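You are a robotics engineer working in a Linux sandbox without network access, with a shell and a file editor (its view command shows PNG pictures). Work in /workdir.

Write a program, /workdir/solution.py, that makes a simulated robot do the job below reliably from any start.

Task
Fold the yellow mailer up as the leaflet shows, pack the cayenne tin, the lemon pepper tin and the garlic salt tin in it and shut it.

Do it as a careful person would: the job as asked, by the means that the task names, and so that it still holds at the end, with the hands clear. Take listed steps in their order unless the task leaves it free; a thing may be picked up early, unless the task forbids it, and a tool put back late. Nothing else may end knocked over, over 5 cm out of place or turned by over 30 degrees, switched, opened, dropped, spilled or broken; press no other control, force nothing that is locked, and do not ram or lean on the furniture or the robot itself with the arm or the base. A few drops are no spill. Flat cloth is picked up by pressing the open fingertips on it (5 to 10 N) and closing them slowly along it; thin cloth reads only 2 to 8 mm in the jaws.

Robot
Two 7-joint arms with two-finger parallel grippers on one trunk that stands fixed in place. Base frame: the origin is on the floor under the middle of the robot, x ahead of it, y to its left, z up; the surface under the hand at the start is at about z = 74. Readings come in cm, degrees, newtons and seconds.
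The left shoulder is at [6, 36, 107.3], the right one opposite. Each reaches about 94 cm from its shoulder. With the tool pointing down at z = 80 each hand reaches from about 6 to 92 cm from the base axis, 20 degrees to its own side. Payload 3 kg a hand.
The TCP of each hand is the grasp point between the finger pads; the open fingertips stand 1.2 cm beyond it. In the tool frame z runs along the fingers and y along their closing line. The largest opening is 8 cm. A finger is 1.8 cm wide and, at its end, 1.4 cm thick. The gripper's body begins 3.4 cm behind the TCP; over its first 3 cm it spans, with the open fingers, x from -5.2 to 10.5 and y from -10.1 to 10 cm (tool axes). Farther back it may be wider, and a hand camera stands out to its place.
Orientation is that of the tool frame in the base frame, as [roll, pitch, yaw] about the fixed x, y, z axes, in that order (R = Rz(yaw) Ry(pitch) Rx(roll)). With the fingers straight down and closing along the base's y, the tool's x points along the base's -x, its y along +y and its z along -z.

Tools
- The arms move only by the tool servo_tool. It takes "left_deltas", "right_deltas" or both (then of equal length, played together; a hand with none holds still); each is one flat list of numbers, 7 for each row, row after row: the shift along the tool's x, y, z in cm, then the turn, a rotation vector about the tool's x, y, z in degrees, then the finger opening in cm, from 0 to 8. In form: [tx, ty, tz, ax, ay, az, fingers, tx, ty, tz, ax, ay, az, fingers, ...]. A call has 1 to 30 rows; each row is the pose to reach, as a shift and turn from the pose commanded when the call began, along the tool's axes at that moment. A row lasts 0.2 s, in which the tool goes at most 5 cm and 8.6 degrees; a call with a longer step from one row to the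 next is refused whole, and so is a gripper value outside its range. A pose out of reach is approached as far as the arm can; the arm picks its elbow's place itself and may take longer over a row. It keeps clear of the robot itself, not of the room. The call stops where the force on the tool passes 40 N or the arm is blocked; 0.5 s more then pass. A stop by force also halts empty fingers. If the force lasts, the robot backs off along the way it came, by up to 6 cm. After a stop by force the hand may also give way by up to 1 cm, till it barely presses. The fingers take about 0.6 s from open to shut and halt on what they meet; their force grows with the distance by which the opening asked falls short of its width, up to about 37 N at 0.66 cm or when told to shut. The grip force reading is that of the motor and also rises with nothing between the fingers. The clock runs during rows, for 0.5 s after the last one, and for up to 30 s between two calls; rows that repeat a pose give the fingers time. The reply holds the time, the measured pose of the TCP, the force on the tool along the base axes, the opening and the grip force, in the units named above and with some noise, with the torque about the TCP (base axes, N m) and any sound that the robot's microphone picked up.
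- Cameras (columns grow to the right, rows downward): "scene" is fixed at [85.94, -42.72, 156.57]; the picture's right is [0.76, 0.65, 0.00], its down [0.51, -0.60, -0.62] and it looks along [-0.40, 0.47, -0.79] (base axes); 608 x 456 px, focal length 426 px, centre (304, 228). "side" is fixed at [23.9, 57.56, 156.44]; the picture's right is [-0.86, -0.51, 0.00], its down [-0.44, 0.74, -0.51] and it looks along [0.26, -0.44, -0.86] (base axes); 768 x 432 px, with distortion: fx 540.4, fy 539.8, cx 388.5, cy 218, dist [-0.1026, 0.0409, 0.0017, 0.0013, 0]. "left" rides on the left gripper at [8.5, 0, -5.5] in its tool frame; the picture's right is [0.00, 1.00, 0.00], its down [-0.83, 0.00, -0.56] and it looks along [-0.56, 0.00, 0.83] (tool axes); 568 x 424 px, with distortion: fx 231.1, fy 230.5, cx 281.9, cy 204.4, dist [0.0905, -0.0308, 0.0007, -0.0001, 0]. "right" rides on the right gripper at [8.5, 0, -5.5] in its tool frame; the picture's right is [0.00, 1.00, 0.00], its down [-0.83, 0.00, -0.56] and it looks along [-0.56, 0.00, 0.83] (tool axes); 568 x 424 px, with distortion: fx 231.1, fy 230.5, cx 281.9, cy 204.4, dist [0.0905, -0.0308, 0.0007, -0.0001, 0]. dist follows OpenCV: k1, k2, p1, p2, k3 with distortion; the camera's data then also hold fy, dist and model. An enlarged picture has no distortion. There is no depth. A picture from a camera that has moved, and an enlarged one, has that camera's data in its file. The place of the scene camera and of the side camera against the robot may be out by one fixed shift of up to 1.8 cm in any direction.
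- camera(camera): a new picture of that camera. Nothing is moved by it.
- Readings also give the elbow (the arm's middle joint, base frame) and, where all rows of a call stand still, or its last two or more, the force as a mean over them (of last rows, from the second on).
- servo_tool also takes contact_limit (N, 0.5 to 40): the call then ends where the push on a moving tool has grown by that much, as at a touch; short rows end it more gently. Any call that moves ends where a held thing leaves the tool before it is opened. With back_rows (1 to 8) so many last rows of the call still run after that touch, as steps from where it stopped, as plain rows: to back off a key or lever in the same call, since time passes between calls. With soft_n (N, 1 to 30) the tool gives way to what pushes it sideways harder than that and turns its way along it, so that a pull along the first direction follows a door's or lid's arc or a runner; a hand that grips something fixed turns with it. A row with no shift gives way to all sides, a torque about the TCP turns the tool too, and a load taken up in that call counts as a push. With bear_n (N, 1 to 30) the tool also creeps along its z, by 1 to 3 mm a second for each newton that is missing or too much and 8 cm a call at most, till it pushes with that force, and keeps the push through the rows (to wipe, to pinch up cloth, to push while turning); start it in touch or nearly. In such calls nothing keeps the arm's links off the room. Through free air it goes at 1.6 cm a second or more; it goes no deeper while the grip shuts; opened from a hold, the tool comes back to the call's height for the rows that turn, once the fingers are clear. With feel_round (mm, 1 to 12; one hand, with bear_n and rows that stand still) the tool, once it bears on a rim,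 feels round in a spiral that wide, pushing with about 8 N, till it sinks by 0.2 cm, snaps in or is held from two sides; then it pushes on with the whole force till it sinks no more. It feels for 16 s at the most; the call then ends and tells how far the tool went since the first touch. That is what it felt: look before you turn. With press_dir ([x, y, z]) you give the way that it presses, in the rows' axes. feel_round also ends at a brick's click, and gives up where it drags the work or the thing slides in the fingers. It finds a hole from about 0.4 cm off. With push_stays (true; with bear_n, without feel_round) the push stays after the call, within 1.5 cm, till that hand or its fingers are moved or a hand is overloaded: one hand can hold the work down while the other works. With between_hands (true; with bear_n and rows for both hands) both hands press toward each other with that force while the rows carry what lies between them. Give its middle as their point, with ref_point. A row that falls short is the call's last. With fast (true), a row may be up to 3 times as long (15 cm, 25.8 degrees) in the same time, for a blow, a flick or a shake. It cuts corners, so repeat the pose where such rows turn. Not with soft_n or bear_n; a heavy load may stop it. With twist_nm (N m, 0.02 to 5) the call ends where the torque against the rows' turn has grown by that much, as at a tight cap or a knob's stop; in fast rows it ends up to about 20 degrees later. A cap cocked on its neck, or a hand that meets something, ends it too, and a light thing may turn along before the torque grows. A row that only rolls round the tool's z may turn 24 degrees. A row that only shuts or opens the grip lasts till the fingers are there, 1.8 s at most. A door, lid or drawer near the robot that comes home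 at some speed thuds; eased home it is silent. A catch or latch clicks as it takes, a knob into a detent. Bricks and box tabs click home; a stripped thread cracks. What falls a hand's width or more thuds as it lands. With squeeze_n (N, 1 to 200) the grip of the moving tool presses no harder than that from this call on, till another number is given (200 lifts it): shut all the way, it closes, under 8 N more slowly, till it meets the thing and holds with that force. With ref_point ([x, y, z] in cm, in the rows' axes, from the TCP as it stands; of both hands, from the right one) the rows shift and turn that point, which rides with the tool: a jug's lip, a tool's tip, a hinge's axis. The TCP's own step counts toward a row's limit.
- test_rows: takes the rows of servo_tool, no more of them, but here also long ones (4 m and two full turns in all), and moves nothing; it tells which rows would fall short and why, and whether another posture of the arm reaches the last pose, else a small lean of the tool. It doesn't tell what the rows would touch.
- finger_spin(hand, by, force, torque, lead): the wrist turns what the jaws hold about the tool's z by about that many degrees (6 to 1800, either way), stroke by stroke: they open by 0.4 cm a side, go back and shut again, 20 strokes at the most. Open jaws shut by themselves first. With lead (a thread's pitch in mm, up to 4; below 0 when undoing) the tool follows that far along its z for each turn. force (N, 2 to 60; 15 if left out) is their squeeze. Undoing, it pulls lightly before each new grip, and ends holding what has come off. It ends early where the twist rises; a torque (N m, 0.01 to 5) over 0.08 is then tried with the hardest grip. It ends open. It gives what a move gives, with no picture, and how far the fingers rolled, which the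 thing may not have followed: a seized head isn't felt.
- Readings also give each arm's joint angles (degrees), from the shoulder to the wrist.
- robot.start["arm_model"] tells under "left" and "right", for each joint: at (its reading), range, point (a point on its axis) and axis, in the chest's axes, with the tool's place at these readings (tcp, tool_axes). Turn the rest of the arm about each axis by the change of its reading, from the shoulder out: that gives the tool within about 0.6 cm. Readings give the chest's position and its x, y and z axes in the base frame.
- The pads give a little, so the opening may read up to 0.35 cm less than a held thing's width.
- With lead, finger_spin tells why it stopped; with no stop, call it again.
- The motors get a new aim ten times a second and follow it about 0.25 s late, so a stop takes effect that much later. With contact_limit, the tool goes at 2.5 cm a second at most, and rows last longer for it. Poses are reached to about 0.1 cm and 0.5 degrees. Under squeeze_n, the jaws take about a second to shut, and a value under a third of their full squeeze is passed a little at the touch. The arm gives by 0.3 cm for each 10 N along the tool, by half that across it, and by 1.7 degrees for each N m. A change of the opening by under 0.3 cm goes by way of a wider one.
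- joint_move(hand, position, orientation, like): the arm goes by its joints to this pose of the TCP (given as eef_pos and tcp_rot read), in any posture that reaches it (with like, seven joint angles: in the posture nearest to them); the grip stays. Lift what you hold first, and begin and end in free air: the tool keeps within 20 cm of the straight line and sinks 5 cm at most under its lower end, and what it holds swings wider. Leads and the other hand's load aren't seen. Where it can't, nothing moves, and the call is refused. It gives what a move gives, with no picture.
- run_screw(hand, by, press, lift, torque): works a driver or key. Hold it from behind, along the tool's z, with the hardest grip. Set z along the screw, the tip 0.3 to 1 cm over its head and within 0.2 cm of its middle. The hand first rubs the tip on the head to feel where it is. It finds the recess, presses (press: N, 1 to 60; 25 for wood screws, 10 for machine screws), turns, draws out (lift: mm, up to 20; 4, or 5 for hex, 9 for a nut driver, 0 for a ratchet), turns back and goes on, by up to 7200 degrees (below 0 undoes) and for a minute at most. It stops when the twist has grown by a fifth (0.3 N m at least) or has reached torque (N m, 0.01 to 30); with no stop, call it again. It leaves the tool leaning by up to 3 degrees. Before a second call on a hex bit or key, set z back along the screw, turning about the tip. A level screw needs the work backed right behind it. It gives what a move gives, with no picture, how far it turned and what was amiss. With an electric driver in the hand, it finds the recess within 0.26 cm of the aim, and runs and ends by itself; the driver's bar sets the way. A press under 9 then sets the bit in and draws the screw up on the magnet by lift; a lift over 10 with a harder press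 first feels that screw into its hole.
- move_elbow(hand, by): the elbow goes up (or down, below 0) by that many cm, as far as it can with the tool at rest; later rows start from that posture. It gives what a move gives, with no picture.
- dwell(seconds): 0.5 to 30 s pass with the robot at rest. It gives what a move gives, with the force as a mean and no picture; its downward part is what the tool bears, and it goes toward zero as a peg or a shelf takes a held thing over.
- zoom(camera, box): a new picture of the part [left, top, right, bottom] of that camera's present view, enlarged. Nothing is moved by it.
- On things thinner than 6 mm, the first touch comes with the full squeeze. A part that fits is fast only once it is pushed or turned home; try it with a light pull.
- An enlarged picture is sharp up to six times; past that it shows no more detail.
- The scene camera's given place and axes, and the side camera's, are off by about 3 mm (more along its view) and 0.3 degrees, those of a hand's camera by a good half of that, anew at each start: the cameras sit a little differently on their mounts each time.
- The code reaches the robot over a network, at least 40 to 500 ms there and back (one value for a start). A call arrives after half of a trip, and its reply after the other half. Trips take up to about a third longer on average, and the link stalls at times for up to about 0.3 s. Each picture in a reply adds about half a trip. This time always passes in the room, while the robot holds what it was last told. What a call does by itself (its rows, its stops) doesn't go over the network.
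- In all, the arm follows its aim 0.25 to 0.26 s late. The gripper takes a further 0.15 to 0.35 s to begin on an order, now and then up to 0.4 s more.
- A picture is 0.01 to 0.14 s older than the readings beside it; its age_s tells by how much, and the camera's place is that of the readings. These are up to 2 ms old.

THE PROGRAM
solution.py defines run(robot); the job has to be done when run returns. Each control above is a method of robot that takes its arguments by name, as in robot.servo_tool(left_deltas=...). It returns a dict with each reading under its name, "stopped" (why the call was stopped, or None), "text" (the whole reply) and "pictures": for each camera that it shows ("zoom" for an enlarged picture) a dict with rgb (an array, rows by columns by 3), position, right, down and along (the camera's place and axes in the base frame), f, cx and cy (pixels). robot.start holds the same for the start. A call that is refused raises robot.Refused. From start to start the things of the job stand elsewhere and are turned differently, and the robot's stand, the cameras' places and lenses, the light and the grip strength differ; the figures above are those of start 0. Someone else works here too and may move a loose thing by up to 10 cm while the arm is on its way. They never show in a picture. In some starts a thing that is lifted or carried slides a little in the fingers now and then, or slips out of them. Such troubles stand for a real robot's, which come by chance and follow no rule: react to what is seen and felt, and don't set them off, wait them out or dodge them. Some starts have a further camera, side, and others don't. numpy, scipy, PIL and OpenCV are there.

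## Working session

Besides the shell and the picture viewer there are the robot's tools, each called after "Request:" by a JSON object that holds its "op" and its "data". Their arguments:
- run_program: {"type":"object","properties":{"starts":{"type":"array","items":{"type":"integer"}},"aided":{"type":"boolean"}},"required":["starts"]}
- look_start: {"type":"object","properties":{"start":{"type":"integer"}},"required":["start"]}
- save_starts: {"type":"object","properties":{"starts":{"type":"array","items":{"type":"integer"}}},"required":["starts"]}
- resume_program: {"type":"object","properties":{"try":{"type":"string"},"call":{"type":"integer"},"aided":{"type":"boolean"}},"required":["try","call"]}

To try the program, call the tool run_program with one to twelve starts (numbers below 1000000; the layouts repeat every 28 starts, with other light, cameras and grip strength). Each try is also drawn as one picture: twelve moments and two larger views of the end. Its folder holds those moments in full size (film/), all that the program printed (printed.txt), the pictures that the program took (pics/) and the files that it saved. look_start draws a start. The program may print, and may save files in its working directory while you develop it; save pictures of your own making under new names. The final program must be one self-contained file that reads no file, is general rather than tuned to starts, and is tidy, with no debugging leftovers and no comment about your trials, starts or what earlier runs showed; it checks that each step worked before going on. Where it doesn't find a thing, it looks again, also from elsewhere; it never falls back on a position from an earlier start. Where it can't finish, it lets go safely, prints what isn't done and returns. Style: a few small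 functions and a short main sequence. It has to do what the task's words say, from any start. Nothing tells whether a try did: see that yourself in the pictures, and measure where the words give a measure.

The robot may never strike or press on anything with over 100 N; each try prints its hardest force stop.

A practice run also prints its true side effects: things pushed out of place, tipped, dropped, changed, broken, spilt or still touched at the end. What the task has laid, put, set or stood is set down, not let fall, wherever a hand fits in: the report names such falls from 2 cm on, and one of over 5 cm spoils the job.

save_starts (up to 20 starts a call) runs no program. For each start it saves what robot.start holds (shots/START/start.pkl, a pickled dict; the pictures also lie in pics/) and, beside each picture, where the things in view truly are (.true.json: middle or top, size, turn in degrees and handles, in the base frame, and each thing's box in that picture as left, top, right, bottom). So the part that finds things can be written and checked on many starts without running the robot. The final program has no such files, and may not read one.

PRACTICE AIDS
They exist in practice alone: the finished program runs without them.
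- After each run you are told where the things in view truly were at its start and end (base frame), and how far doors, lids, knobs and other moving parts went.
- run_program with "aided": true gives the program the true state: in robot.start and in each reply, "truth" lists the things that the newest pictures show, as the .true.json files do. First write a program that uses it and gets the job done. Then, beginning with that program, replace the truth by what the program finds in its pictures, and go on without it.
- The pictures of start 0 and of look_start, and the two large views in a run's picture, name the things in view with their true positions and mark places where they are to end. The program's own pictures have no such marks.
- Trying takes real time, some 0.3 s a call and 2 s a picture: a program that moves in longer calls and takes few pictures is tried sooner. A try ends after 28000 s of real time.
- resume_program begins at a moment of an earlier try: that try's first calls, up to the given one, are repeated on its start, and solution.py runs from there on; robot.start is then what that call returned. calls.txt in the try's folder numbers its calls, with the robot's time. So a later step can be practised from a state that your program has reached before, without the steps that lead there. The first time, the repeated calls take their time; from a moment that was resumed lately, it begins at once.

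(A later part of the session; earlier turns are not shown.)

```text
truly, parts that move: yellow mailer right outer wall turns from 90 (shut) to 0 (open) degrees: -0 at the start, -0 to 90.5 on the way, 89.5 at the end; yellow mailer back wall turns from 90 (shut) to 0 (open) degrees: -0 at the start, -0 to 144 on the way, 91.3 at the end; yellow mailer right back ear turns from 90 (shut) to 0 (open) degrees: 0 at the start, -21.1 to 143 on the way, 89.4 at the end; yellow mailer front wall turns from 90 (shut) to 0 (open) degrees: 0 at the start, 0 to 96.8 on the way, 84.1 at the end; yellow mailer right front ear turns from 90 (shut) to 0 (open) degrees: -0 at the start, -0 to 172 on the way, 89.5 at the end; yellow mailer right wall top turns from 90 (shut) to 0 (open) degrees: -0 at the start, -0.2 to 92.3 on the way, 91.7 at the end; yellow mailer right inner wall turns from 90 (shut) to 0 (open) degrees: -0 at the start, -0 to 108.6 on the way, 87.6 at the end; yellow mailer right lid wing turns from 90 (shut) to 0 (open) degrees: 0 at the start, 0 to 172 on the way, 92.5 at the end
The mailer is folded, packed and shut.

start 120: the program ran to its end; ended at 786 s after 345 calls; force stops 1, the hardest at 40 N; side effects: none; picture: runs/100_start120/film.png
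truly, at the start (base frame, cm): yellow mailer middle [47.9, 16.0, 74.2], turned -79.0 degrees; cayenne tin middle [47.6, -27.7, 75.6], turned 11.0 degrees; yellow mailer inside top [48.3, 16.1, 74.3], turned -79.0 degrees; lemon pepper tin middle [46.5, -19.2, 75.7], turned 6.0 degrees; garlic salt tin middle [45.3, -10.8, 75.7], turned 12.0 degrees; yellow mailer lid middle [63.7, 19.1, 74.2], turned to -0.0 degrees (shut 90.0, open 0.0); yellow mailer back wall middle [55.9, 17.6, 74.2], turned to -0.0 degrees (shut 90.0, open 0.0); yellow mailer left lid wing middle [61.6, 29.7, 74.2], turned to 0.0 degrees (shut 90.0, open 0.0); yellow mailer left back ear middle [53.5, 29.1, 74.2], turned to 0.0 degrees (shut 90.0, open 0.0); yellow mailer tuck flap middle [71.1, 20.5, 74.2], turned to 0.0 degrees (shut 90.0, open 0.0); yellow mailer right lid wing middle [65.8, 8.4, 74.2], turned to 0.0 degrees (shut 90.0, open 0.0); yellow mailer right back ear middle [58.0, 6.0, 74.2], turned to -0.0 degrees (shut 90.0, open 0.0); yellow mailer left outer wall middle [45.5, 28.6, 74.2], turned to -0.0 degrees (shut 90.0, open 0.0); yellow mailer left wall top middle [44.8, 31.8, 74.2], turned to -0.0 degrees (shut 90.0, open 0.0); yellow mailer right outer wall middle [50.4, 3.4, 74.2], turned to 0.0 degrees (shut 90.0, open 0.0); yellow mailer front wall middle [40.0, 14.5, 74.2], turned to 0.0 degrees (shut 90.0, open 0.0)
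truly, at the end (base frame, cm): yellow mailer middle [49.9, 21.8, 74.1], turned -90.0 degrees; cayenne tin middle [50.4, 16.5, 75.1], turned 1.0 degrees; yellow mailer inside top [50.3, 21.8, 74.3], turned -90.0 degrees; lemon pepper tin middle [50.0, 26.8, 75.1], turned 0.0 degrees; garlic salt tin middle [50.4, 21.5, 75.1], turned 1.0 degrees; yellow mailer right wall top middle [49.9, 12.3, 80.0], turned to 92.9 degrees (shut 90.0, open 0.0); yellow mailer left wall top middle [49.9, 31.3, 80.1], turned to 86.6 degrees (shut 90.0, open 0.0); yellow mailer right front ear middle [46.8, 12.3, 77.2], turned to 89.5 degrees (shut 90.0, open 0.0); yellow mailer right outer wall middle [49.9, 12.0, 77.1], turned to 89.5 degrees (shut 90.0, open 0.0); yellow mailer right lid wing middle [50.0, 13.2, 77.7], turned to 93.1 degrees (shut 90.0, open 0.0); yellow mailer right inner wall middle [49.9, 12.7, 77.1], turned to 86.4 degrees (shut 90.0, open 0.0); yellow mailer left front ear middle [46.7, 31.3, 77.2], turned to 89.4 degrees (shut 90.0, open 0.0); yellow mailer right back ear middle [52.8, 12.3, 76.9], turned to 89.4 degrees (shut 90.0, open 0.0); yellow mailer left outer wall middle [49.9, 31.7, 77.1], turned to 89.5 degrees (shut 90.0, open 0.0); yellow mailer left inner wall middle [49.9, 31.0, 77.2], turned to 92.6 degrees (shut 90.0, open 0.0); yellow mailer left lid wing middle [50.0, 30.3, 77.7], turned to 94.9 degrees (shut 90.0, open 0.0)
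truly, parts that move: yellow mailer lid turns from 90 (shut) to 0 (open) degrees: -0 at the start, -56.2 to 91.4 on the way, 91.3 at the end; yellow mailer back wall turns from 90 (shut) to 0 (open) degrees: -0 at the start, -0 to 144.8 on the way, 91.3 at the end; yellow mailer left lid wing turns from 90 (shut) to 0 (open) degrees: 0 at the start, 0 to 172 on the way, 94.9 at the end; yellow mailer left back ear turns from 90 (shut) to 0 (open) degrees: 0 at the start, -23.4 to 141.2 on the way, 89.5 at the end; yellow mailer tuck flap turns from 90 (shut) to 0 (open) degrees: 0 at the start, -0.9 to 113.8 on the way, 88.2 at the end; yellow mailer right lid wing turns from 90 (shut) to 0 (open) degrees: 0 at the start, 0 to 172 on the way, 93.1 at the end; yellow mailer right back ear turns from 90 (shut) to 0 (open) degrees: -0 at the start, -23.4 to 141.8 on the way, 89.4 at the end; yellow mailer left outer wall turns from 90 (shut) to 0 (open) degrees: -0 at the start, -0.1 to 90.4 on the way, 89.5 at the end
The mailer is folded, packed and shut.

start 121: the program ran to its end; ended at 731 s after 320 calls; force stops 0; side effects: none; picture: runs/100_start121/film.png
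truly, at the start (base frame, cm): yellow mailer middle [51.6, 18.2, 74.1], turned 68.0 degrees; cayenne tin middle [57.6, -26.4, 75.6], turned 40.0 degrees; yellow mailer inside top [51.3, 18.4, 74.3], turned 68.0 degrees; lemon pepper tin middle [52.4, -19.7, 75.6], turned 35.0 degrees; garlic salt tin middle [47.3, -12.9, 75.6], turned 41.0 degrees; yellow mailer leaflet middle [77.9, 22.6, 87.3], turned -93.0 degrees; small teal board middle [52.4, -19.7, 74.4], turned 37.0 degrees; yellow mailer front wall middle [59.1, 15.2, 74.1], turned to 0.0 degrees (shut 90.0, open 0.0); yellow mailer right front ear middle [63.5, 26.1, 74.1], turned to -0.0 degrees (shut 90.0, open 0.0); yellow mailer right outer wall middle [56.5, 30.1, 74.1], turned to -0.0 degrees (shut 90.0, open 0.0); yellow mailer right wall top middle [57.8, 33.1, 74.1], turned to -0.0 degrees (shut 90.0, open 0.0); yellow mailer back wall middle [44.1, 21.3, 74.1], turned to -0.0 degrees (shut 90.0, open 0.0); yellow mailer right back ear middle [48.8, 32.1, 74.1], turned to 0.0 degrees (shut 90.0, open 0.0); yellow mailer right inner wall middle [59.0, 36.1, 74.1], turned to -0.0 degrees (shut 90.0, open 0.0); yellow mailer left front ear middle [54.5, 4.3, 74.1], turned to -0.0 degrees (shut 90.0, open 0.0); yellow mailer left outer wall middle [46.8, 6.4, 74.1], turned to -0.0 degrees (shut 90.0, open 0.0)
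truly, at the end (base frame, cm): yellow mailer middle [47.9, 21.5, 74.1], turned -88.0 degrees; cayenne tin middle [48.4, 16.2, 75.1], turned 1.0 degrees; yellow mailer inside top [48.3, 21.5, 74.3], turned -88.0 degrees; lemon pepper tin middle [48.2, 26.7, 75.1], turned 1.0 degrees; garlic salt tin middle [48.5, 21.6, 75.1], turned 2.0 degrees; yellow mailer right wall top middle [48.3, 12.0, 80.0], turned to 91.7 degrees (shut 90.0, open 0.0); yellow mailer left wall top middle [47.5, 31.0, 80.1], turned to 83.3 degrees (shut 90.0, open 0.0); yellow mailer right front ear middle [45.1, 11.9, 77.2], turned to 89.5 degrees (shut 90.0, open 0.0); yellow mailer right outer wall middle [48.3, 11.7, 77.1], turned to 89.5 degrees (shut 90.0, open 0.0); yellow mailer left front ear middle [44.3, 30.9, 77.2], turned to 89.4 degrees (shut 90.0, open 0.0); yellow mailer right lid wing middle [48.3, 13.0, 77.8], turned to 94.2 degrees (shut 90.0, open 0.0); yellow mailer right inner wall middle [48.3, 12.4, 77.2], turned to 87.6 degrees (shut 90.0, open 0.0); yellow mailer left outer wall middle [47.4, 31.4, 77.1], turned to 89.6 degrees (shut 90.0, open 0.0); yellow mailer left inner wall middle [47.5, 30.7, 77.3], turned to 95.9 degrees (shut 90.0, open 0.0); yellow mailer left lid wing middle [47.6, 30.1, 77.8], turned to 93.0 degrees (shut 90.0, open 0.0); yellow mailer right back ear middle [51.1, 12.1, 76.9], turned to 89.4 degrees (shut 90.0, open 0.0)
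truly, parts that move: yellow mailer front wall turns from 90 (shut) to 0 (open) degrees: 0 at the start, 0 to 95.7 on the way, 84.1 at the end; yellow mailer right front ear turns from 90 (shut) to 0 (open) degrees: -0 at the start, -0 to 171 on the way, 89.5 at the end; yellow mailer right outer wall turns from 90 (shut) to 0 (open) degrees: -0 at the start, -0 to 90.5 on the way, 89.5 at the end; yellow mailer right wall top turns from 90 (shut) to 0 (open) degrees: -0 at the start, -0 to 91.7 on the way, 91.7 at the end; yellow mailer back wall turns from 90 (shut) to 0 (open) degrees: -0 at the start, -0 to 141.9 on the way, 91.3 at the end; yellow mailer right back ear turns from 90 (shut) to 0 (open) degrees: 0 at the start, -14.6 to 143.7 on the way, 89.4 at the end; yellow mailer right inner wall turns from 90 (shut) to 0 (open) degrees: -0 at the start, -0 to 109.3 on the way, 87.6 at the end; yellow mailer left front ear turns from 90 (shut) to 0 (open) degrees: -0 at the start, -0 to 167.3 on the way, 89.4 at the end
The mailer is folded, packed and shut.

start 123: the program ran to its end; ended at 638 s after 345 calls; force stops 0; side effects: none; picture: runs/100_start123/film.png
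truly, at the start (base frame, cm): yellow mailer middle [51.6, 11.5, 74.1], turned -37.0 degrees; cayenne tin middle [66.5, -32.8, 75.6], turned 1.0 degrees; yellow mailer inside top [51.8, 11.8, 74.3], turned -37.0 degrees; lemon pepper tin middle [66.8, -24.4, 75.6], turned -4.0 degrees; garlic salt tin middle [67.1, -15.9, 75.6], turned 2.0 degrees; yellow mailer back wall middle [56.5, 17.9, 74.1], turned to -0.0 degrees (shut 90.0, open 0.0); yellow mailer left outer wall middle [41.4, 19.2, 74.1], turned to -0.0 degrees (shut 90.0, open 0.0); yellow mailer left back ear middle [47.1, 24.9, 74.1], turned to 0.0 degrees (shut 90.0, open 0.0); yellow mailer front wall middle [46.7, 5.1, 74.1], turned to 0.0 degrees (shut 90.0, open 0.0); yellow mailer left wall top middle [38.8, 21.2, 74.1], turned to -0.0 degrees (shut 90.0, open 0.0); yellow mailer left front ear middle [37.4, 12.3, 74.1], turned to -0.0 degrees (shut 90.0, open 0.0); yellow mailer lid middle [61.3, 24.3, 74.1], turned to -0.0 degrees (shut 90.0, open 0.0); yellow mailer left lid wing middle [52.7, 30.8, 74.1], turned to 0.0 degrees (shut 90.0, open 0.0); small teal board middle [66.8, -24.4, 74.4], turned -2.0 degrees; yellow mailer right back ear middle [65.8, 10.7, 74.1], turned to 0.0 degrees (shut 90.0, open 0.0); yellow mailer left inner wall middle [36.2, 23.2, 74.1], turned to -0.0 degrees (shut 90.0, open 0.0)
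truly, at the end (base frame, cm): yellow mailer middle [49.9, 21.2, 74.1], turned -89.0 degrees; cayenne tin middle [50.1, 15.7, 75.1], turned 1.0 degrees; yellow mailer inside top [50.3, 21.2, 74.3], turned -89.0 degrees; garlic salt tin middle [50.5, 21.3, 75.1], turned 1.0 degrees; yellow mailer right wall top middle [50.1, 11.7, 80.1], turned to 87.5 degrees (shut 90.0, open 0.0); yellow mailer left wall top middle [49.7, 30.7, 80.1], turned to 83.0 degrees (shut 90.0, open 0.0); yellow mailer left front ear middle [46.5, 30.7, 77.2], turned to 89.4 degrees (shut 90.0, open 0.0); yellow mailer right front ear middle [46.8, 11.7, 77.2], turned to 89.5 degrees (shut 90.0, open 0.0); yellow mailer right outer wall middle [50.1, 11.4, 77.1], turned to 89.5 degrees (shut 90.0, open 0.0); yellow mailer left outer wall middle [49.7, 31.1, 77.1], turned to 89.6 degrees (shut 90.0, open 0.0); yellow mailer right lid wing middle [50.1, 12.5, 77.7], turned to 90.2 degrees (shut 90.0, open 0.0); yellow mailer right inner wall middle [50.0, 12.1, 77.2], turned to 91.8 degrees (shut 90.0, open 0.0); yellow mailer left inner wall middle [49.7, 30.4, 77.3], turned to 96.2 degrees (shut 90.0, open 0.0); yellow mailer left lid wing middle [49.8, 29.8, 77.7], turned to 92.8 degrees (shut 90.0, open 0.0); yellow mailer right back ear middle [52.9, 11.8, 76.9], turned to 89.4 degrees (shut 90.0, open 0.0); yellow mailer left back ear middle [52.5, 30.8, 76.9], turned to 89.5 degrees (shut 90.0, open 0.0)
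truly, parts that move: yellow mailer back wall turns from 90 (shut) to 0 (open) degrees: -0 at the start, -0 to 144.4 on the way, 91.3 at the end; yellow mailer left outer wall turns from 90 (shut) to 0 (open) degrees: -0 at the start, -0 to 90.4 on the way, 89.6 at the end; yellow mailer left back ear turns from 90 (shut) to 0 (open) degrees: 0 at the start, -22.2 to 146.1 on the way, 89.5 at the end; yellow mailer front wall turns from 90 (shut) to 0 (open) degrees: 0 at the start, 0 to 96.6 on the way, 83.3 at the end; yellow mailer left wall top turns from 90 (shut) to 0 (open) degrees: -0 at the start, -0 to 89.3 on the way, 83 at the end; yellow mailer left front ear turns from 90 (shut) to 0 (open) degrees: -0 at the start, -0 to 168 on the way, 89.4 at the end; yellow mailer lid turns from 90 (shut) to 0 (open) degrees: -0 at the start, -56.8 to 90.8 on the way, 90.7 at the end; yellow mailer left lid wing turns from 90 (shut) to 0 (open) degrees: 0 at the start, -1.5 to 172 on the way, 92.8 at the end
The mailer is folded, packed and shut.

start 126: the program ran to its end; ended at 617 s after 310 calls; force stops 0; side effects: none; picture: runs/100_start126/film.png
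truly, at the start (base frame, cm): yellow mailer middle [52.2, 21.9, 74.1], turned -23.0 degrees; cayenne tin middle [47.2, -18.7, 75.6], turned -105.0 degrees; yellow mailer inside top [52.4, 22.3, 74.3], turned -23.0 degrees; lemon pepper tin middle [55.3, -21.3, 75.6], turned -110.0 degrees; garlic salt tin middle [63.4, -24.0, 75.6], turned -104.0 degrees; small teal board middle [55.3, -21.3, 74.4], turned -108.0 degrees; yellow mailer back wall middle [55.3, 29.4, 74.1], turned to -0.0 degrees (shut 90.0, open 0.0); yellow mailer left outer wall middle [40.4, 26.9, 74.1], turned to -0.0 degrees (shut 90.0, open 0.0); yellow mailer front wall middle [49.1, 14.5, 74.1], turned to 0.0 degrees (shut 90.0, open 0.0); yellow mailer left back ear middle [44.4, 33.8, 74.1], turned to 0.0 degrees (shut 90.0, open 0.0); yellow mailer left front ear middle [38.3, 19.1, 74.1], turned to -0.0 degrees (shut 90.0, open 0.0); yellow mailer left wall top middle [37.4, 28.1, 74.1], turned to -0.0 degrees (shut 90.0, open 0.0); yellow mailer lid middle [58.4, 36.7, 74.1], turned to -0.0 degrees (shut 90.0, open 0.0); yellow mailer left inner wall middle [34.4, 29.4, 74.1], turned to -0.0 degrees (shut 90.0, open 0.0); yellow mailer right outer wall middle [64.0, 17.0, 74.1], turned to -0.0 degrees (shut 90.0, open 0.0); yellow mailer right back ear middle [66.1, 24.7, 74.1], turned to 0.0 degrees (shut 90.0, open 0.0)
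truly, at the end (base frame, cm): yellow mailer middle [50.0, 21.7, 74.1], turned -90.0 degrees; cayenne tin middle [50.5, 16.1, 75.1], turned 179.0 degrees; yellow mailer inside top [50.4, 21.7, 74.3], turned -90.0 degrees; lemon pepper tin middle [50.6, 26.8, 75.1], turned -180.0 degrees; garlic salt tin middle [50.4, 21.7, 75.1], turned -180.0 degrees; yellow mailer right wall top middle [50.0, 12.1, 80.0], turned to 93.5 degrees (shut 90.0, open 0.0); yellow mailer left wall top middle [50.0, 31.2, 80.1], turned to 82.9 degrees (shut 90.0, open 0.0); yellow mailer right front ear middle [46.9, 12.2, 77.2], turned to 89.4 degrees (shut 90.0, open 0.0); yellow mailer right outer wall middle [50.0, 11.8, 77.1], turned to 89.5 degrees (shut 90.0, open 0.0); yellow mailer right lid wing middle [50.1, 13.0, 77.7], turned to 89.7 degrees (shut 90.0, open 0.0); yellow mailer left front ear middle [46.9, 31.2, 77.2], turned to 89.4 degrees (shut 90.0, open 0.0); yellow mailer right inner wall middle [50.0, 12.5, 77.1], turned to 85.8 degrees (shut 90.0, open 0.0); yellow mailer left outer wall middle [50.0, 31.5, 77.1], turned to 89.6 degrees (shut 90.0, open 0.0); yellow mailer right back ear middle [52.9, 12.2, 76.9], turned to 89.4 degrees (shut 90.0, open 0.0); yellow mailer left inner wall middle [50.0, 30.8, 77.3], turned to 96.3 degrees (shut 90.0, open 0.0); yellow mailer left lid wing middle [50.1, 30.4, 77.7], turned to 89.9 degrees (shut 90.0, open 0.0)
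truly, parts that move: yellow mailer back wall turns from 90 (shut) to 0 (open) degrees: -0 at the start, -0 to 144.4 on the way, 91.3 at the end; yellow mailer left outer wall turns from 90 (shut) to 0 (open) degrees: -0 at the start, -0 to 90.4 on the way, 89.6 at the end; yellow mailer front wall turns from 90 (shut) to 0 (open) degrees: 0 at the start, 0 to 96.1 on the way, 84.7 at the end; yellow mailer left back ear turns from 90 (shut) to 0 (open) degrees: 0 at the start, -22.4 to 142.5 on the way, 89.5 at the end; yellow mailer left front ear turns from 90 (shut) to 0 (open) degrees: -0 at the start, -0 to 164 on the way, 89.4 at the end; yellow mailer left wall top turns from 90 (shut) to 0 (open) degrees: -0 at the start, -0 to 87.5 on the way, 82.9 at the end; yellow mailer lid turns from 90 (shut) to 0 (open) degrees: -0 at the start, -56.7 to 91.3 on the way, 91.2 at the end; yellow mailer left inner wall turns from 90 (shut) to 0 (open) degrees: -0 at the start, -0 to 109.6 on the way, 96.3 at the end
The mailer is folded, packed and shut.

start 128: the program ran to its end; ended at 677 s after 324 calls; force stops 1, the hardest at 40 N; side effects: none; picture: runs/100_start128/film.png
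truly, at the start (base frame, cm): yellow mailer middle [57.3, 19.4, 74.1], turned -66.0 degrees; cayenne tin middle [54.0, -9.8, 75.6], turned -175.0 degrees; yellow mailer inside top [57.6, 19.6, 74.3], turned -66.0 degrees; lemon pepper tin middle [54.2, -18.3, 75.6], turned 180.0 degrees; garlic salt tin middle [54.4, -26.8, 75.6], turned -174.0 degrees; small teal board middle [54.2, -18.3, 74.4], turned -178.0 degrees; yellow mailer left front ear middle [45.2, 26.9, 74.1], turned to -0.0 degrees (shut 90.0, open 0.0); yellow mailer left outer wall middle [52.1, 31.1, 74.1], turned to -0.0 degrees (shut 90.0, open 0.0); yellow mailer front wall middle [49.9, 16.2, 74.1], turned to 0.0 degrees (shut 90.0, open 0.0); yellow mailer left wall top middle [50.7, 34.1, 74.1], turned to -0.0 degrees (shut 90.0, open 0.0); yellow mailer left inner wall middle [49.4, 37.1, 74.1], turned to -0.0 degrees (shut 90.0, open 0.0); yellow mailer left back ear middle [59.8, 33.4, 74.1], turned to 0.0 degrees (shut 90.0, open 0.0); yellow mailer back wall middle [64.7, 22.7, 74.1], turned to -0.0 degrees (shut 90.0, open 0.0); yellow mailer right front ear middle [54.8, 5.5, 74.1], turned to -0.0 degrees (shut 90.0, open 0.0); yellow mailer right outer wall middle [62.5, 7.7, 74.1], turned to -0.0 degrees (shut 90.0, open 0.0); yellow mailer left lid wing middle [67.5, 35.9, 74.1], turned to 0.0 degrees (shut 90.0, open 0.0)
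truly, at the end (base frame, cm): yellow mailer middle [51.7, 21.4, 74.1], turned -89.0 degrees; cayenne tin middle [52.3, 16.2, 75.1], turned -178.0 degrees; lemon pepper tin middle [52.0, 26.4, 75.1], turned 180.0 degrees; garlic salt tin middle [52.3, 21.5, 75.1], turned -180.0 degrees; yellow mailer right wall top middle [51.8, 11.9, 80.0], turned to 93.8 degrees (shut 90.0, open 0.0); yellow mailer left wall top middle [51.6, 30.9, 80.1], turned to 86.3 degrees (shut 90.0, open 0.0); yellow mailer right front ear middle [48.6, 11.9, 77.2], turned to 89.5 degrees (shut 90.0, open 0.0); yellow mailer right outer wall middle [51.8, 11.6, 77.1], turned to 89.9 degrees (shut 90.0, open 0.0); yellow mailer right lid wing middle [51.9, 12.8, 77.7], turned to 91.7 degrees (shut 90.0, open 0.0); yellow mailer left front ear middle [48.4, 30.9, 77.2], turned to 89.4 degrees (shut 90.0, open 0.0); yellow mailer right inner wall middle [51.8, 12.3, 77.1], turned to 85.5 degrees (shut 90.0, open 0.0); yellow mailer left outer wall middle [51.6, 31.2, 77.1], turned to 89.5 degrees (shut 90.0, open 0.0); yellow mailer right back ear middle [54.6, 11.9, 76.9], turned to 89.5 degrees (shut 90.0, open 0.0); yellow mailer left inner wall middle [51.6, 30.5, 77.2], turned to 93.0 degrees (shut 90.0, open 0.0); yellow mailer left lid wing middle [51.7, 30.0, 77.7], turned to 91.2 degrees (shut 90.0, open 0.0); yellow mailer left back ear middle [54.4, 30.9, 76.9], turned to 89.5 degrees (shut 90.0, open 0.0)
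truly, parts that move: yellow mailer left front ear turns from 90 (shut) to 0 (open) degrees: -0 at the start, -0 to 166.6 on the way, 89.4 at the end; yellow mailer left outer wall turns from 90 (shut) to 0 (open) degrees: -0 at the start, -0.2 to 90.4 on the way, 89.5 at the end; yellow mailer front wall turns from 90 (shut) to 0 (open) degrees: 0 at the start, 0 to 96.1 on the way, 84.7 at the end; yellow mailer left wall top turns from 90 (shut) to 0 (open) degrees: -0 at the start, -0 to 89.1 on the way, 86.3 at the end; yellow mailer left inner wall turns from 90 (shut) to 0 (open) degrees: -0 at the start, -0 to 110.1 on the way, 93 at the end; yellow mailer left back ear turns from 90 (shut) to 0 (open) degrees: 0 at the start, -21.9 to 144.1 on the way, 89.5 at the end; yellow mailer back wall turns from 90 (shut) to 0 (open) degrees: -0 at the start, -0 to 144.3 on the way, 91.3 at the end; yellow mailer right front ear turns from 90 (shut) to 0 (open) degrees: -0 at the start, -0 to 172 on the way, 89.5 at the end
The mailer is folded, packed and shut.

start 132: the program ran to its end; ended at 663 s after 325 calls; force stops 0; side effects: none; picture: runs/100_start132/film.png
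truly, at the start (base frame, cm): yellow mailer middle [50.7, 22.7, 74.1], turned -105.0 degrees; cayenne tin middle [54.2, -14.0, 75.6], turned -122.0 degrees; yellow mailer inside top [51.1, 22.6, 74.3], turned -105.0 degrees; lemon pepper tin middle [61.1, -18.9, 75.6], turned -127.0 degrees; garlic salt tin middle [68.0, -23.8, 75.6], turned -121.0 degrees; small teal board middle [61.1, -18.9, 74.4], turned -125.0 degrees; yellow mailer back wall middle [58.5, 20.5, 74.1], turned to -0.0 degrees (shut 90.0, open 0.0); yellow mailer front wall middle [42.9, 24.8, 74.1], turned to 0.0 degrees (shut 90.0, open 0.0); yellow mailer left outer wall middle [54.1, 35.0, 74.1], turned to -0.0 degrees (shut 90.0, open 0.0); yellow mailer left back ear middle [61.5, 31.9, 74.1], turned to 0.0 degrees (shut 90.0, open 0.0); yellow mailer right outer wall middle [47.3, 10.3, 74.1], turned to -0.0 degrees (shut 90.0, open 0.0); yellow mailer right back ear middle [55.3, 9.2, 74.1], turned to 0.0 degrees (shut 90.0, open 0.0); yellow mailer lid middle [66.2, 18.4, 74.1], turned to -0.0 degrees (shut 90.0, open 0.0); yellow mailer left front ear middle [46.1, 36.1, 74.1], turned to -0.0 degrees (shut 90.0, open 0.0); yellow mailer right front ear middle [39.9, 13.4, 74.1], turned to -0.0 degrees (shut 90.0, open 0.0); yellow mailer left wall top middle [55.0, 38.2, 74.1], turned to -0.0 degrees (shut 90.0, open 0.0)
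truly, at the end (base frame, cm): yellow mailer middle [50.2, 21.6, 74.1], turned -90.0 degrees; cayenne tin middle [50.3, 16.4, 75.1], turned -179.0 degrees; yellow mailer inside top [50.6, 21.6, 74.3], turned -90.0 degrees; lemon pepper tin middle [50.5, 26.7, 75.1], turned -179.0 degrees; garlic salt tin middle [50.7, 21.6, 75.1], turned -179.0 degrees; yellow mailer right wall top middle [50.3, 12.1, 80.0], turned to 93.7 degrees (shut 90.0, open 0.0); yellow mailer left wall top middle [50.1, 31.1, 80.1], turned to 82.4 degrees (shut 90.0, open 0.0); yellow mailer right front ear middle [47.1, 12.0, 77.2], turned to 89.4 degrees (shut 90.0, open 0.0); yellow mailer right outer wall middle [50.3, 11.7, 77.1], turned to 89.5 degrees (shut 90.0, open 0.0); yellow mailer left front ear middle [47.0, 31.1, 77.2], turned to 89.4 degrees (shut 90.0, open 0.0); yellow mailer right lid wing middle [50.4, 12.9, 77.7], turned to 89.4 degrees (shut 90.0, open 0.0); yellow mailer right inner wall middle [50.3, 12.4, 77.1], turned to 85.6 degrees (shut 90.0, open 0.0); yellow mailer left outer wall middle [50.1, 31.4, 77.1], turned to 89.6 degrees (shut 90.0, open 0.0); yellow mailer left inner wall middle [50.1, 30.7, 77.3], turned to 96.8 degrees (shut 90.0, open 0.0); yellow mailer left lid wing middle [50.3, 30.2, 77.7], turned to 92.7 degrees (shut 90.0, open 0.0); yellow mailer left back ear middle [53.0, 31.1, 76.9], turned to 89.5 degrees (shut 90.0, open 0.0)
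truly, parts that move: yellow mailer back wall turns from 90 (shut) to 0 (open) degrees: -0 at the start, -0 to 144 on the way, 91.3 at the end; yellow mailer front wall turns from 90 (shut) to 0 (open) degrees: 0 at the start, 0 to 96.3 on the way, 84.7 at the end; yellow mailer left outer wall turns from 90 (shut) to 0 (open) degrees: -0 at the start, -0.1 to 90.4 on the way, 89.6 at the end; yellow mailer left back ear turns from 90 (shut) to 0 (open) degrees: 0 at the start, -21.1 to 143.3 on the way, 89.5 at the end; yellow mailer right outer wall turns from 90 (shut) to 0 (open) degrees: -0 at the start, -0 to 90.6 on the way, 89.5 at the end; yellow mailer right back ear turns from 90 (shut) to 0 (open) degrees: 0 at the start, -21.1 to 143.3 on the way, 89.5 at the end; yellow mailer lid turns from 90 (shut) to 0 (open) degrees: -0 at the start, -56.6 to 91.4 on the way, 91.3 at the end; yellow mailer left front ear turns from 90 (shut) to 0 (open) degrees: -0 at the start, -0 to 170.6 on the way, 89.4 at the end
The mailer is folded, packed and shut.

start 133: the program ran to its end; ended at 650 s after 311 calls; force stops 1, the hardest at 40 N; side effects: none; picture: runs/100_start133/film.png
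truly, at the start (base frame, cm): yellow mailer middle [48.4, 20.4, 74.1], turned -77.0 degrees; cayenne tin middle [63.5, -25.4, 75.6], turned 61.0 degrees; yellow mailer inside top [48.8, 20.5, 74.3], turned -77.0 degrees; lemon pepper tin middle [56.3, -20.8, 75.6], turned 56.0 degrees; garlic salt tin middle [49.2, -16.2, 75.6], turned 62.0 degrees; yellow mailer back wall middle [56.3, 22.2, 74.1], turned to -0.0 degrees (shut 90.0, open 0.0); small teal board middle [56.3, -20.8, 74.4], turned 58.0 degrees; yellow mailer right back ear middle [58.9, 10.8, 74.1], turned to 0.0 degrees (shut 90.0, open 0.0); yellow mailer right outer wall middle [51.4, 7.9, 74.1], turned to -0.0 degrees (shut 90.0, open 0.0); yellow mailer front wall middle [40.6, 18.5, 74.1], turned to 0.0 degrees (shut 90.0, open 0.0); yellow mailer lid middle [64.0, 24.1, 74.1], turned to -0.0 degrees (shut 90.0, open 0.0); yellow mailer left back ear middle [53.5, 33.6, 74.1], turned to 0.0 degrees (shut 90.0, open 0.0); yellow mailer left outer wall middle [45.5, 32.8, 74.1], turned to -0.0 degrees (shut 90.0, open 0.0); yellow mailer right wall top middle [52.1, 4.7, 74.1], turned to -0.0 degrees (shut 90.0, open 0.0); yellow mailer right lid wing middle [66.5, 13.5, 74.1], turned to 0.0 degrees (shut 90.0, open 0.0); yellow mailer right front ear middle [43.4, 7.1, 74.1], turned to -0.0 degrees (shut 90.0, open 0.0)
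truly, at the end (base frame, cm): yellow mailer middle [49.9, 20.8, 74.1], turned -89.0 degrees; cayenne tin middle [50.5, 15.5, 75.1], turned 1.0 degrees; lemon pepper tin middle [50.2, 26.0, 75.1], turned 1.0 degrees; garlic salt tin middle [50.3, 20.8, 75.1], turned 1.0 degrees; yellow mailer right wall top middle [50.1, 11.3, 80.1], turned to 90.0 degrees (shut 90.0, open 0.0); yellow mailer left wall top middle [49.7, 30.3, 80.1], turned to 82.5 degrees (shut 90.0, open 0.0); yellow mailer right front ear middle [46.8, 11.2, 77.2], turned to 89.5 degrees (shut 90.0, open 0.0); yellow mailer left front ear middle [46.5, 30.3, 77.2], turned to 89.4 degrees (shut 90.0, open 0.0); yellow mailer right outer wall middle [50.1, 10.9, 77.1], turned to 89.5 degrees (shut 90.0, open 0.0); yellow mailer right lid wing middle [50.1, 12.1, 77.8], turned to 88.9 degrees (shut 90.0, open 0.0); yellow mailer right inner wall middle [50.1, 11.7, 77.2], turned to 89.3 degrees (shut 90.0, open 0.0); yellow mailer left outer wall middle [49.7, 30.7, 77.1], turned to 89.6 degrees (shut 90.0, open 0.0); yellow mailer left inner wall middle [49.7, 29.9, 77.3], turned to 96.8 degrees (shut 90.0, open 0.0); yellow mailer left lid wing middle [49.8, 29.4, 77.8], turned to 92.3 degrees (shut 90.0, open 0.0); yellow mailer right back ear middle [52.9, 11.3, 76.9], turned to 89.4 degrees (shut 90.0, open 0.0); yellow mailer left back ear middle [52.6, 30.4, 76.9], turned to 89.5 degrees (shut 90.0, open 0.0)
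truly, parts that move: yellow mailer back wall turns from 90 (shut) to 0 (open) degrees: -0 at the start, -0 to 144.2 on the way, 91.3 at the end; yellow mailer right back ear turns from 90 (shut) to 0 (open) degrees: 0 at the start, -21.9 to 143.2 on the way, 89.4 at the end; yellow mailer right outer wall turns from 90 (shut) to 0 (open) degrees: -0 at the start, -0 to 90.5 on the way, 89.5 at the end; yellow mailer front wall turns from 90 (shut) to 0 (open) degrees: 0 at the start, 0 to 95.8 on the way, 83.6 at the end; yellow mailer lid turns from 90 (shut) to 0 (open) degrees: -0 at the start, -57.6 to 90.1 on the way, 90 at the end; yellow mailer left back ear turns from 90 (shut) to 0 (open) degrees: 0 at the start, -21.9 to 144 on the way, 89.5 at the end; yellow mailer left outer wall turns from 90 (shut) to 0 (open) degrees: -0 at the start, -0 to 90.4 on the way, 89.6 at the end; yellow mailer right wall top turns from 90 (shut) to 0 (open) degrees: -0 at the start, -0 to 91.8 on the way, 90 at the end
The mailer is folded, packed and shut.

start 135: the program ran to its end; ended at 654 s after 328 calls; force stops 0; side effects: none; picture: runs/100_start135/film.png
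truly, at the start (base frame, cm): yellow mailer middle [61.5, 17.0, 74.1], turned -69.0 degrees; cayenne tin middle [61.7, -11.9, 75.6], turned -144.0 degrees; yellow mailer inside top [61.9, 17.1, 74.3], turned -69.0 degrees; lemon pepper tin middle [66.4, -19.1, 75.6], turned -149.0 degrees; garlic salt tin middle [71.0, -26.2, 75.6], turned -143.0 degrees; yellow mailer left outer wall middle [57.0, 29.0, 74.1], turned to -0.0 degrees (shut 90.0, open 0.0); yellow mailer left wall top middle [55.8, 32.0, 74.1], turned to -0.0 degrees (shut 90.0, open 0.0); yellow mailer left front ear middle [49.9, 25.1, 74.1], turned to -0.0 degrees (shut 90.0, open 0.0); yellow mailer left back ear middle [64.8, 30.8, 74.1], turned to 0.0 degrees (shut 90.0, open 0.0); yellow mailer front wall middle [54.0, 14.1, 74.1], turned to 0.0 degrees (shut 90.0, open 0.0); yellow mailer left inner wall middle [54.7, 35.0, 74.1], turned to -0.0 degrees (shut 90.0, open 0.0); yellow mailer back wall middle [69.1, 19.9, 74.1], turned to -0.0 degrees (shut 90.0, open 0.0); yellow mailer left lid wing middle [72.7, 32.9, 74.1], turned to 0.0 degrees (shut 90.0, open 0.0); yellow mailer lid middle [76.5, 22.7, 74.1], turned to -0.0 degrees (shut 90.0, open 0.0); small teal board middle [66.4, -19.1, 74.4], turned -147.0 degrees; yellow mailer right outer wall middle [66.1, 5.0, 74.1], turned to -0.0 degrees (shut 90.0, open 0.0)
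truly, at the end (base frame, cm): yellow mailer middle [52.0, 21.3, 74.1], turned -90.0 degrees; cayenne tin middle [52.1, 15.8, 75.1], turned -180.0 degrees; yellow mailer inside top [52.4, 21.3, 74.3], turned -90.0 degrees; lemon pepper tin middle [52.3, 26.4, 75.1], turned -178.0 degrees; garlic salt tin middle [52.3, 21.2, 75.1], turned 180.0 degrees; yellow mailer right wall top middle [51.9, 11.7, 80.0], turned to 90.8 degrees (shut 90.0, open 0.0); yellow mailer left wall top middle [52.0, 30.8, 80.1], turned to 86.4 degrees (shut 90.0, open 0.0); yellow mailer right front ear middle [48.7, 11.8, 77.2], turned to 89.5 degrees (shut 90.0, open 0.0); yellow mailer right outer wall middle [51.9, 11.4, 77.1], turned to 89.5 degrees (shut 90.0, open 0.0); yellow mailer right lid wing middle [52.0, 12.7, 77.7], turned to 92.3 degrees (shut 90.0, open 0.0); yellow mailer left front ear middle [48.8, 30.8, 77.2], turned to 89.4 degrees (shut 90.0, open 0.0); yellow mailer right inner wall middle [51.9, 12.1, 77.2], turned to 88.5 degrees (shut 90.0, open 0.0); yellow mailer left outer wall middle [52.0, 31.1, 77.1], turned to 89.5 degrees (shut 90.0, open 0.0); yellow mailer right back ear middle [54.8, 11.8, 76.9], turned to 89.4 degrees (shut 90.0, open 0.0); yellow mailer left inner wall middle [52.0, 30.4, 77.2], turned to 92.9 degrees (shut 90.0, open 0.0); yellow mailer left lid wing middle [52.1, 29.9, 77.7], turned to 93.0 degrees (shut 90.0, open 0.0)
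truly, parts that move: yellow mailer left outer wall turns from 90 (shut) to 0 (open) degrees: -0 at the start, -0.8 to 90.4 on the way, 89.5 at the end; yellow mailer left wall top turns from 90 (shut) to 0 (open) degrees: -0 at the start, -0.1 to 91.8 on the way, 86.4 at the end; yellow mailer left front ear turns from 90 (shut) to 0 (open) degrees: -0 at the start, -0 to 167.4 on the way, 89.4 at the end; yellow mailer left back ear turns from 90 (shut) to 0 (open) degrees: 0 at the start, -20.8 to 145.2 on the way, 89.5 at the end; yellow mailer front wall turns from 90 (shut) to 0 (open) degrees: 0 at the start, 0 to 92.1 on the way, 83.8 at the end; yellow mailer left inner wall turns from 90 (shut) to 0 (open) degrees: -0 at the start, -0.1 to 109.1 on the way, 92.9 at the end; yellow mailer back wall turns from 90 (shut) to 0 (open) degrees: -0 at the start, -0 to 143.9 on the way, 91.3 at the end; yellow mailer left lid wing turns from 90 (shut) to 0 (open) degrees: 0 at the start, -1.5 to 172 on the way, 93 at the end
The mailer is folded, packed and shut.

start 136: the program ran to its end; ended at 659 s after 309 calls; force stops 0; side effects: none; picture: runs/100_start136/film.png
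truly, at the start (base frame, cm): yellow mailer middle [49.1, 26.3, 74.1], turned -85.0 degrees; cayenne tin middle [56.4, -25.0, 75.6], turned 17.0 degrees; yellow mailer inside top [49.5, 26.3, 74.3], turned -85.0 degrees; lemon pepper tin middle [54.4, -16.8, 75.6], turned 12.0 degrees; garlic salt tin middle [52.3, -8.5, 75.6], turned 18.0 degrees; small teal board middle [54.4, -16.8, 74.4], turned 14.0 degrees; yellow mailer lid middle [65.1, 27.7, 74.1], turned to -0.0 degrees (shut 90.0, open 0.0); yellow mailer back wall middle [57.2, 27.0, 74.1], turned to -0.0 degrees (shut 90.0, open 0.0); yellow mailer tuck flap middle [72.7, 28.4, 74.1], turned to -0.0 degrees (shut 90.0, open 0.0); yellow mailer left lid wing middle [64.2, 38.5, 74.1], turned to 0.0 degrees (shut 90.0, open 0.0); yellow mailer right lid wing middle [66.1, 16.9, 74.1], turned to 0.0 degrees (shut 90.0, open 0.0); yellow mailer left back ear middle [56.0, 38.7, 74.1], turned to 0.0 degrees (shut 90.0, open 0.0); yellow mailer right back ear middle [58.1, 15.3, 74.1], turned to 0.0 degrees (shut 90.0, open 0.0); yellow mailer leaflet middle [89.7, 24.9, 87.3], turned -83.0 degrees; yellow mailer left outer wall middle [48.0, 39.0, 74.1], turned to -0.0 degrees (shut 90.0, open 0.0); yellow mailer right outer wall middle [50.3, 13.5, 74.1], turned to -0.0 degrees (shut 90.0, open 0.0)
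truly, at the end (base frame, cm): yellow mailer middle [49.8, 21.8, 74.1], turned -89.0 degrees; yellow mailer inside top [50.2, 21.8, 74.3], turned -89.0 degrees; lemon pepper tin middle [50.2, 26.9, 75.1], turned 0.0 degrees; garlic salt tin middle [50.0, 21.7, 75.1], turned 0.0 degrees; yellow mailer right wall top middle [49.9, 12.2, 80.0], turned to 93.4 degrees (shut 90.0, open 0.0); yellow mailer left wall top middle [49.7, 31.3, 80.1], turned to 86.5 degrees (shut 90.0, open 0.0); yellow mailer right front ear middle [46.7, 12.2, 77.2], turned to 89.4 degrees (shut 90.0, open 0.0); yellow mailer right outer wall middle [49.9, 11.9, 77.1], turned to 89.5 degrees (shut 90.0, open 0.0); yellow mailer left front ear middle [46.6, 31.3, 77.2], turned to 89.4 degrees (shut 90.0, open 0.0); yellow mailer right lid wing middle [50.0, 13.1, 77.7], turned to 91.7 degrees (shut 90.0, open 0.0); yellow mailer right inner wall middle [49.9, 12.6, 77.1], turned to 85.9 degrees (shut 90.0, open 0.0); yellow mailer left outer wall middle [49.7, 31.6, 77.1], turned to 89.5 degrees (shut 90.0, open 0.0); yellow mailer left inner wall middle [49.7, 30.9, 77.2], turned to 92.8 degrees (shut 90.0, open 0.0); yellow mailer right back ear middle [52.7, 12.3, 76.9], turned to 89.5 degrees (shut 90.0, open 0.0); yellow mailer left lid wing middle [49.8, 30.3, 77.7], turned to 95.0 degrees (shut 90.0, open 0.0); yellow mailer left back ear middle [52.6, 31.3, 76.9], turned to 89.5 degrees (shut 90.0, open 0.0)
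truly, parts that move: yellow mailer lid turns from 90 (shut) to 0 (open) degrees: -0 at the start, -55.5 to 91.4 on the way, 91.3 at the end; yellow mailer back wall turns from 90 (shut) to 0 (open) degrees: -0 at the start, -0 to 144.6 on the way, 91.3 at the end; yellow mailer tuck flap turns from 90 (shut) to 0 (open) degrees: -0 at the start, -0.9 to 113.7 on the way, 88.1 at the end; yellow mailer left lid wing turns from 90 (shut) to 0 (open) degrees: 0 at the start, 0 to 172 on the way, 95 at the end; yellow mailer right lid wing turns from 90 (shut) to 0 (open) degrees: 0 at the start, 0 to 172 on the way, 91.7 at the end; yellow mailer left back ear turns from 90 (shut) to 0 (open) degrees: 0 at the start, -22.8 to 143.4 on the way, 89.5 at the end; yellow mailer right back ear turns from 90 (shut) to 0 (open) degrees: 0 at the start, -22.8 to 144.4 on the way, 89.5 at the end; yellow mailer left outer wall turns from 90 (shut) to 0 (open) degrees: -0 at the start, -0 to 90.3 on the way, 89.5 at the end
The mailer is folded, packed and shut.
```

```bash
cd /workdir; cmp solution.py final_v1.py && echo same; ls runs | tail -15; ls runs/100_start123 runs/100_start123/pics | head -150
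```

```text
same
099_start67
099_start71
099_start76
100_start114
100_start117
100_start119
100_start120
100_start121
100_start123
100_start126
100_start128
100_start132
100_start133
100_start135
100_start136
runs/100_start123:
calls.txt
film
film.png
pics
printed.txt
solution.py

runs/100_start123/pics:
000_left.json
000_left.png
000_right.json
000_right.png
000_scene.json
000_scene.png
000_side.json
000_side.png
002_left.json
002_left.png
003_right.json
003_right.png
016_left.json
016_left.png
020_left.json
020_left.png
021_right.json
021_right.png
030_left.json
030_left.png
031_right.json
031_right.png
036_left.json
036_left.png
037_right.json
037_right.png
039_left.json
039_left.png
043_left.json
043_left.png
073_right.json
073_right.png
075_right.json
075_right.png
098_left.json
098_left.png
119_left.json
119_left.png
159_right.json
159_right.png
178_right.json
178_right.png
207_right.json
207_right.png
221_left.json
221_left.png
227_left.json
227_left.png
240_left.json
240_left.png
244_right.json
244_right.png
247_right.json
247_right.png
255_left.json
255_left.png
256_right.json
256_right.png
264_right.json
264_right.png
266_left.json
266_left.png
269_right.json
269_right.png
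272_right.json
272_right.png
280_left.json
280_left.png
283_right.json
283_right.png
287_right.json
287_right.png
295_left.json
295_left.png
296_right.json
296_right.png
303_right.json
303_right.png
305_left.json
305_left.png
309_right.json
309_right.png
312_right.json
312_right.png
321_left.json
321_left.png
324_right.json
324_right.png
327_right.json
327_right.png
335_left.json
335_left.png
336_right.json
336_right.png
343_right.json
343_right.png
345_left.json
345_left.png
353_left.json
353_left.png
357_left.json
357_left.png
362_left.json
362_left.png
391_left.json
391_left.png
392_left.json
392_left.png
```

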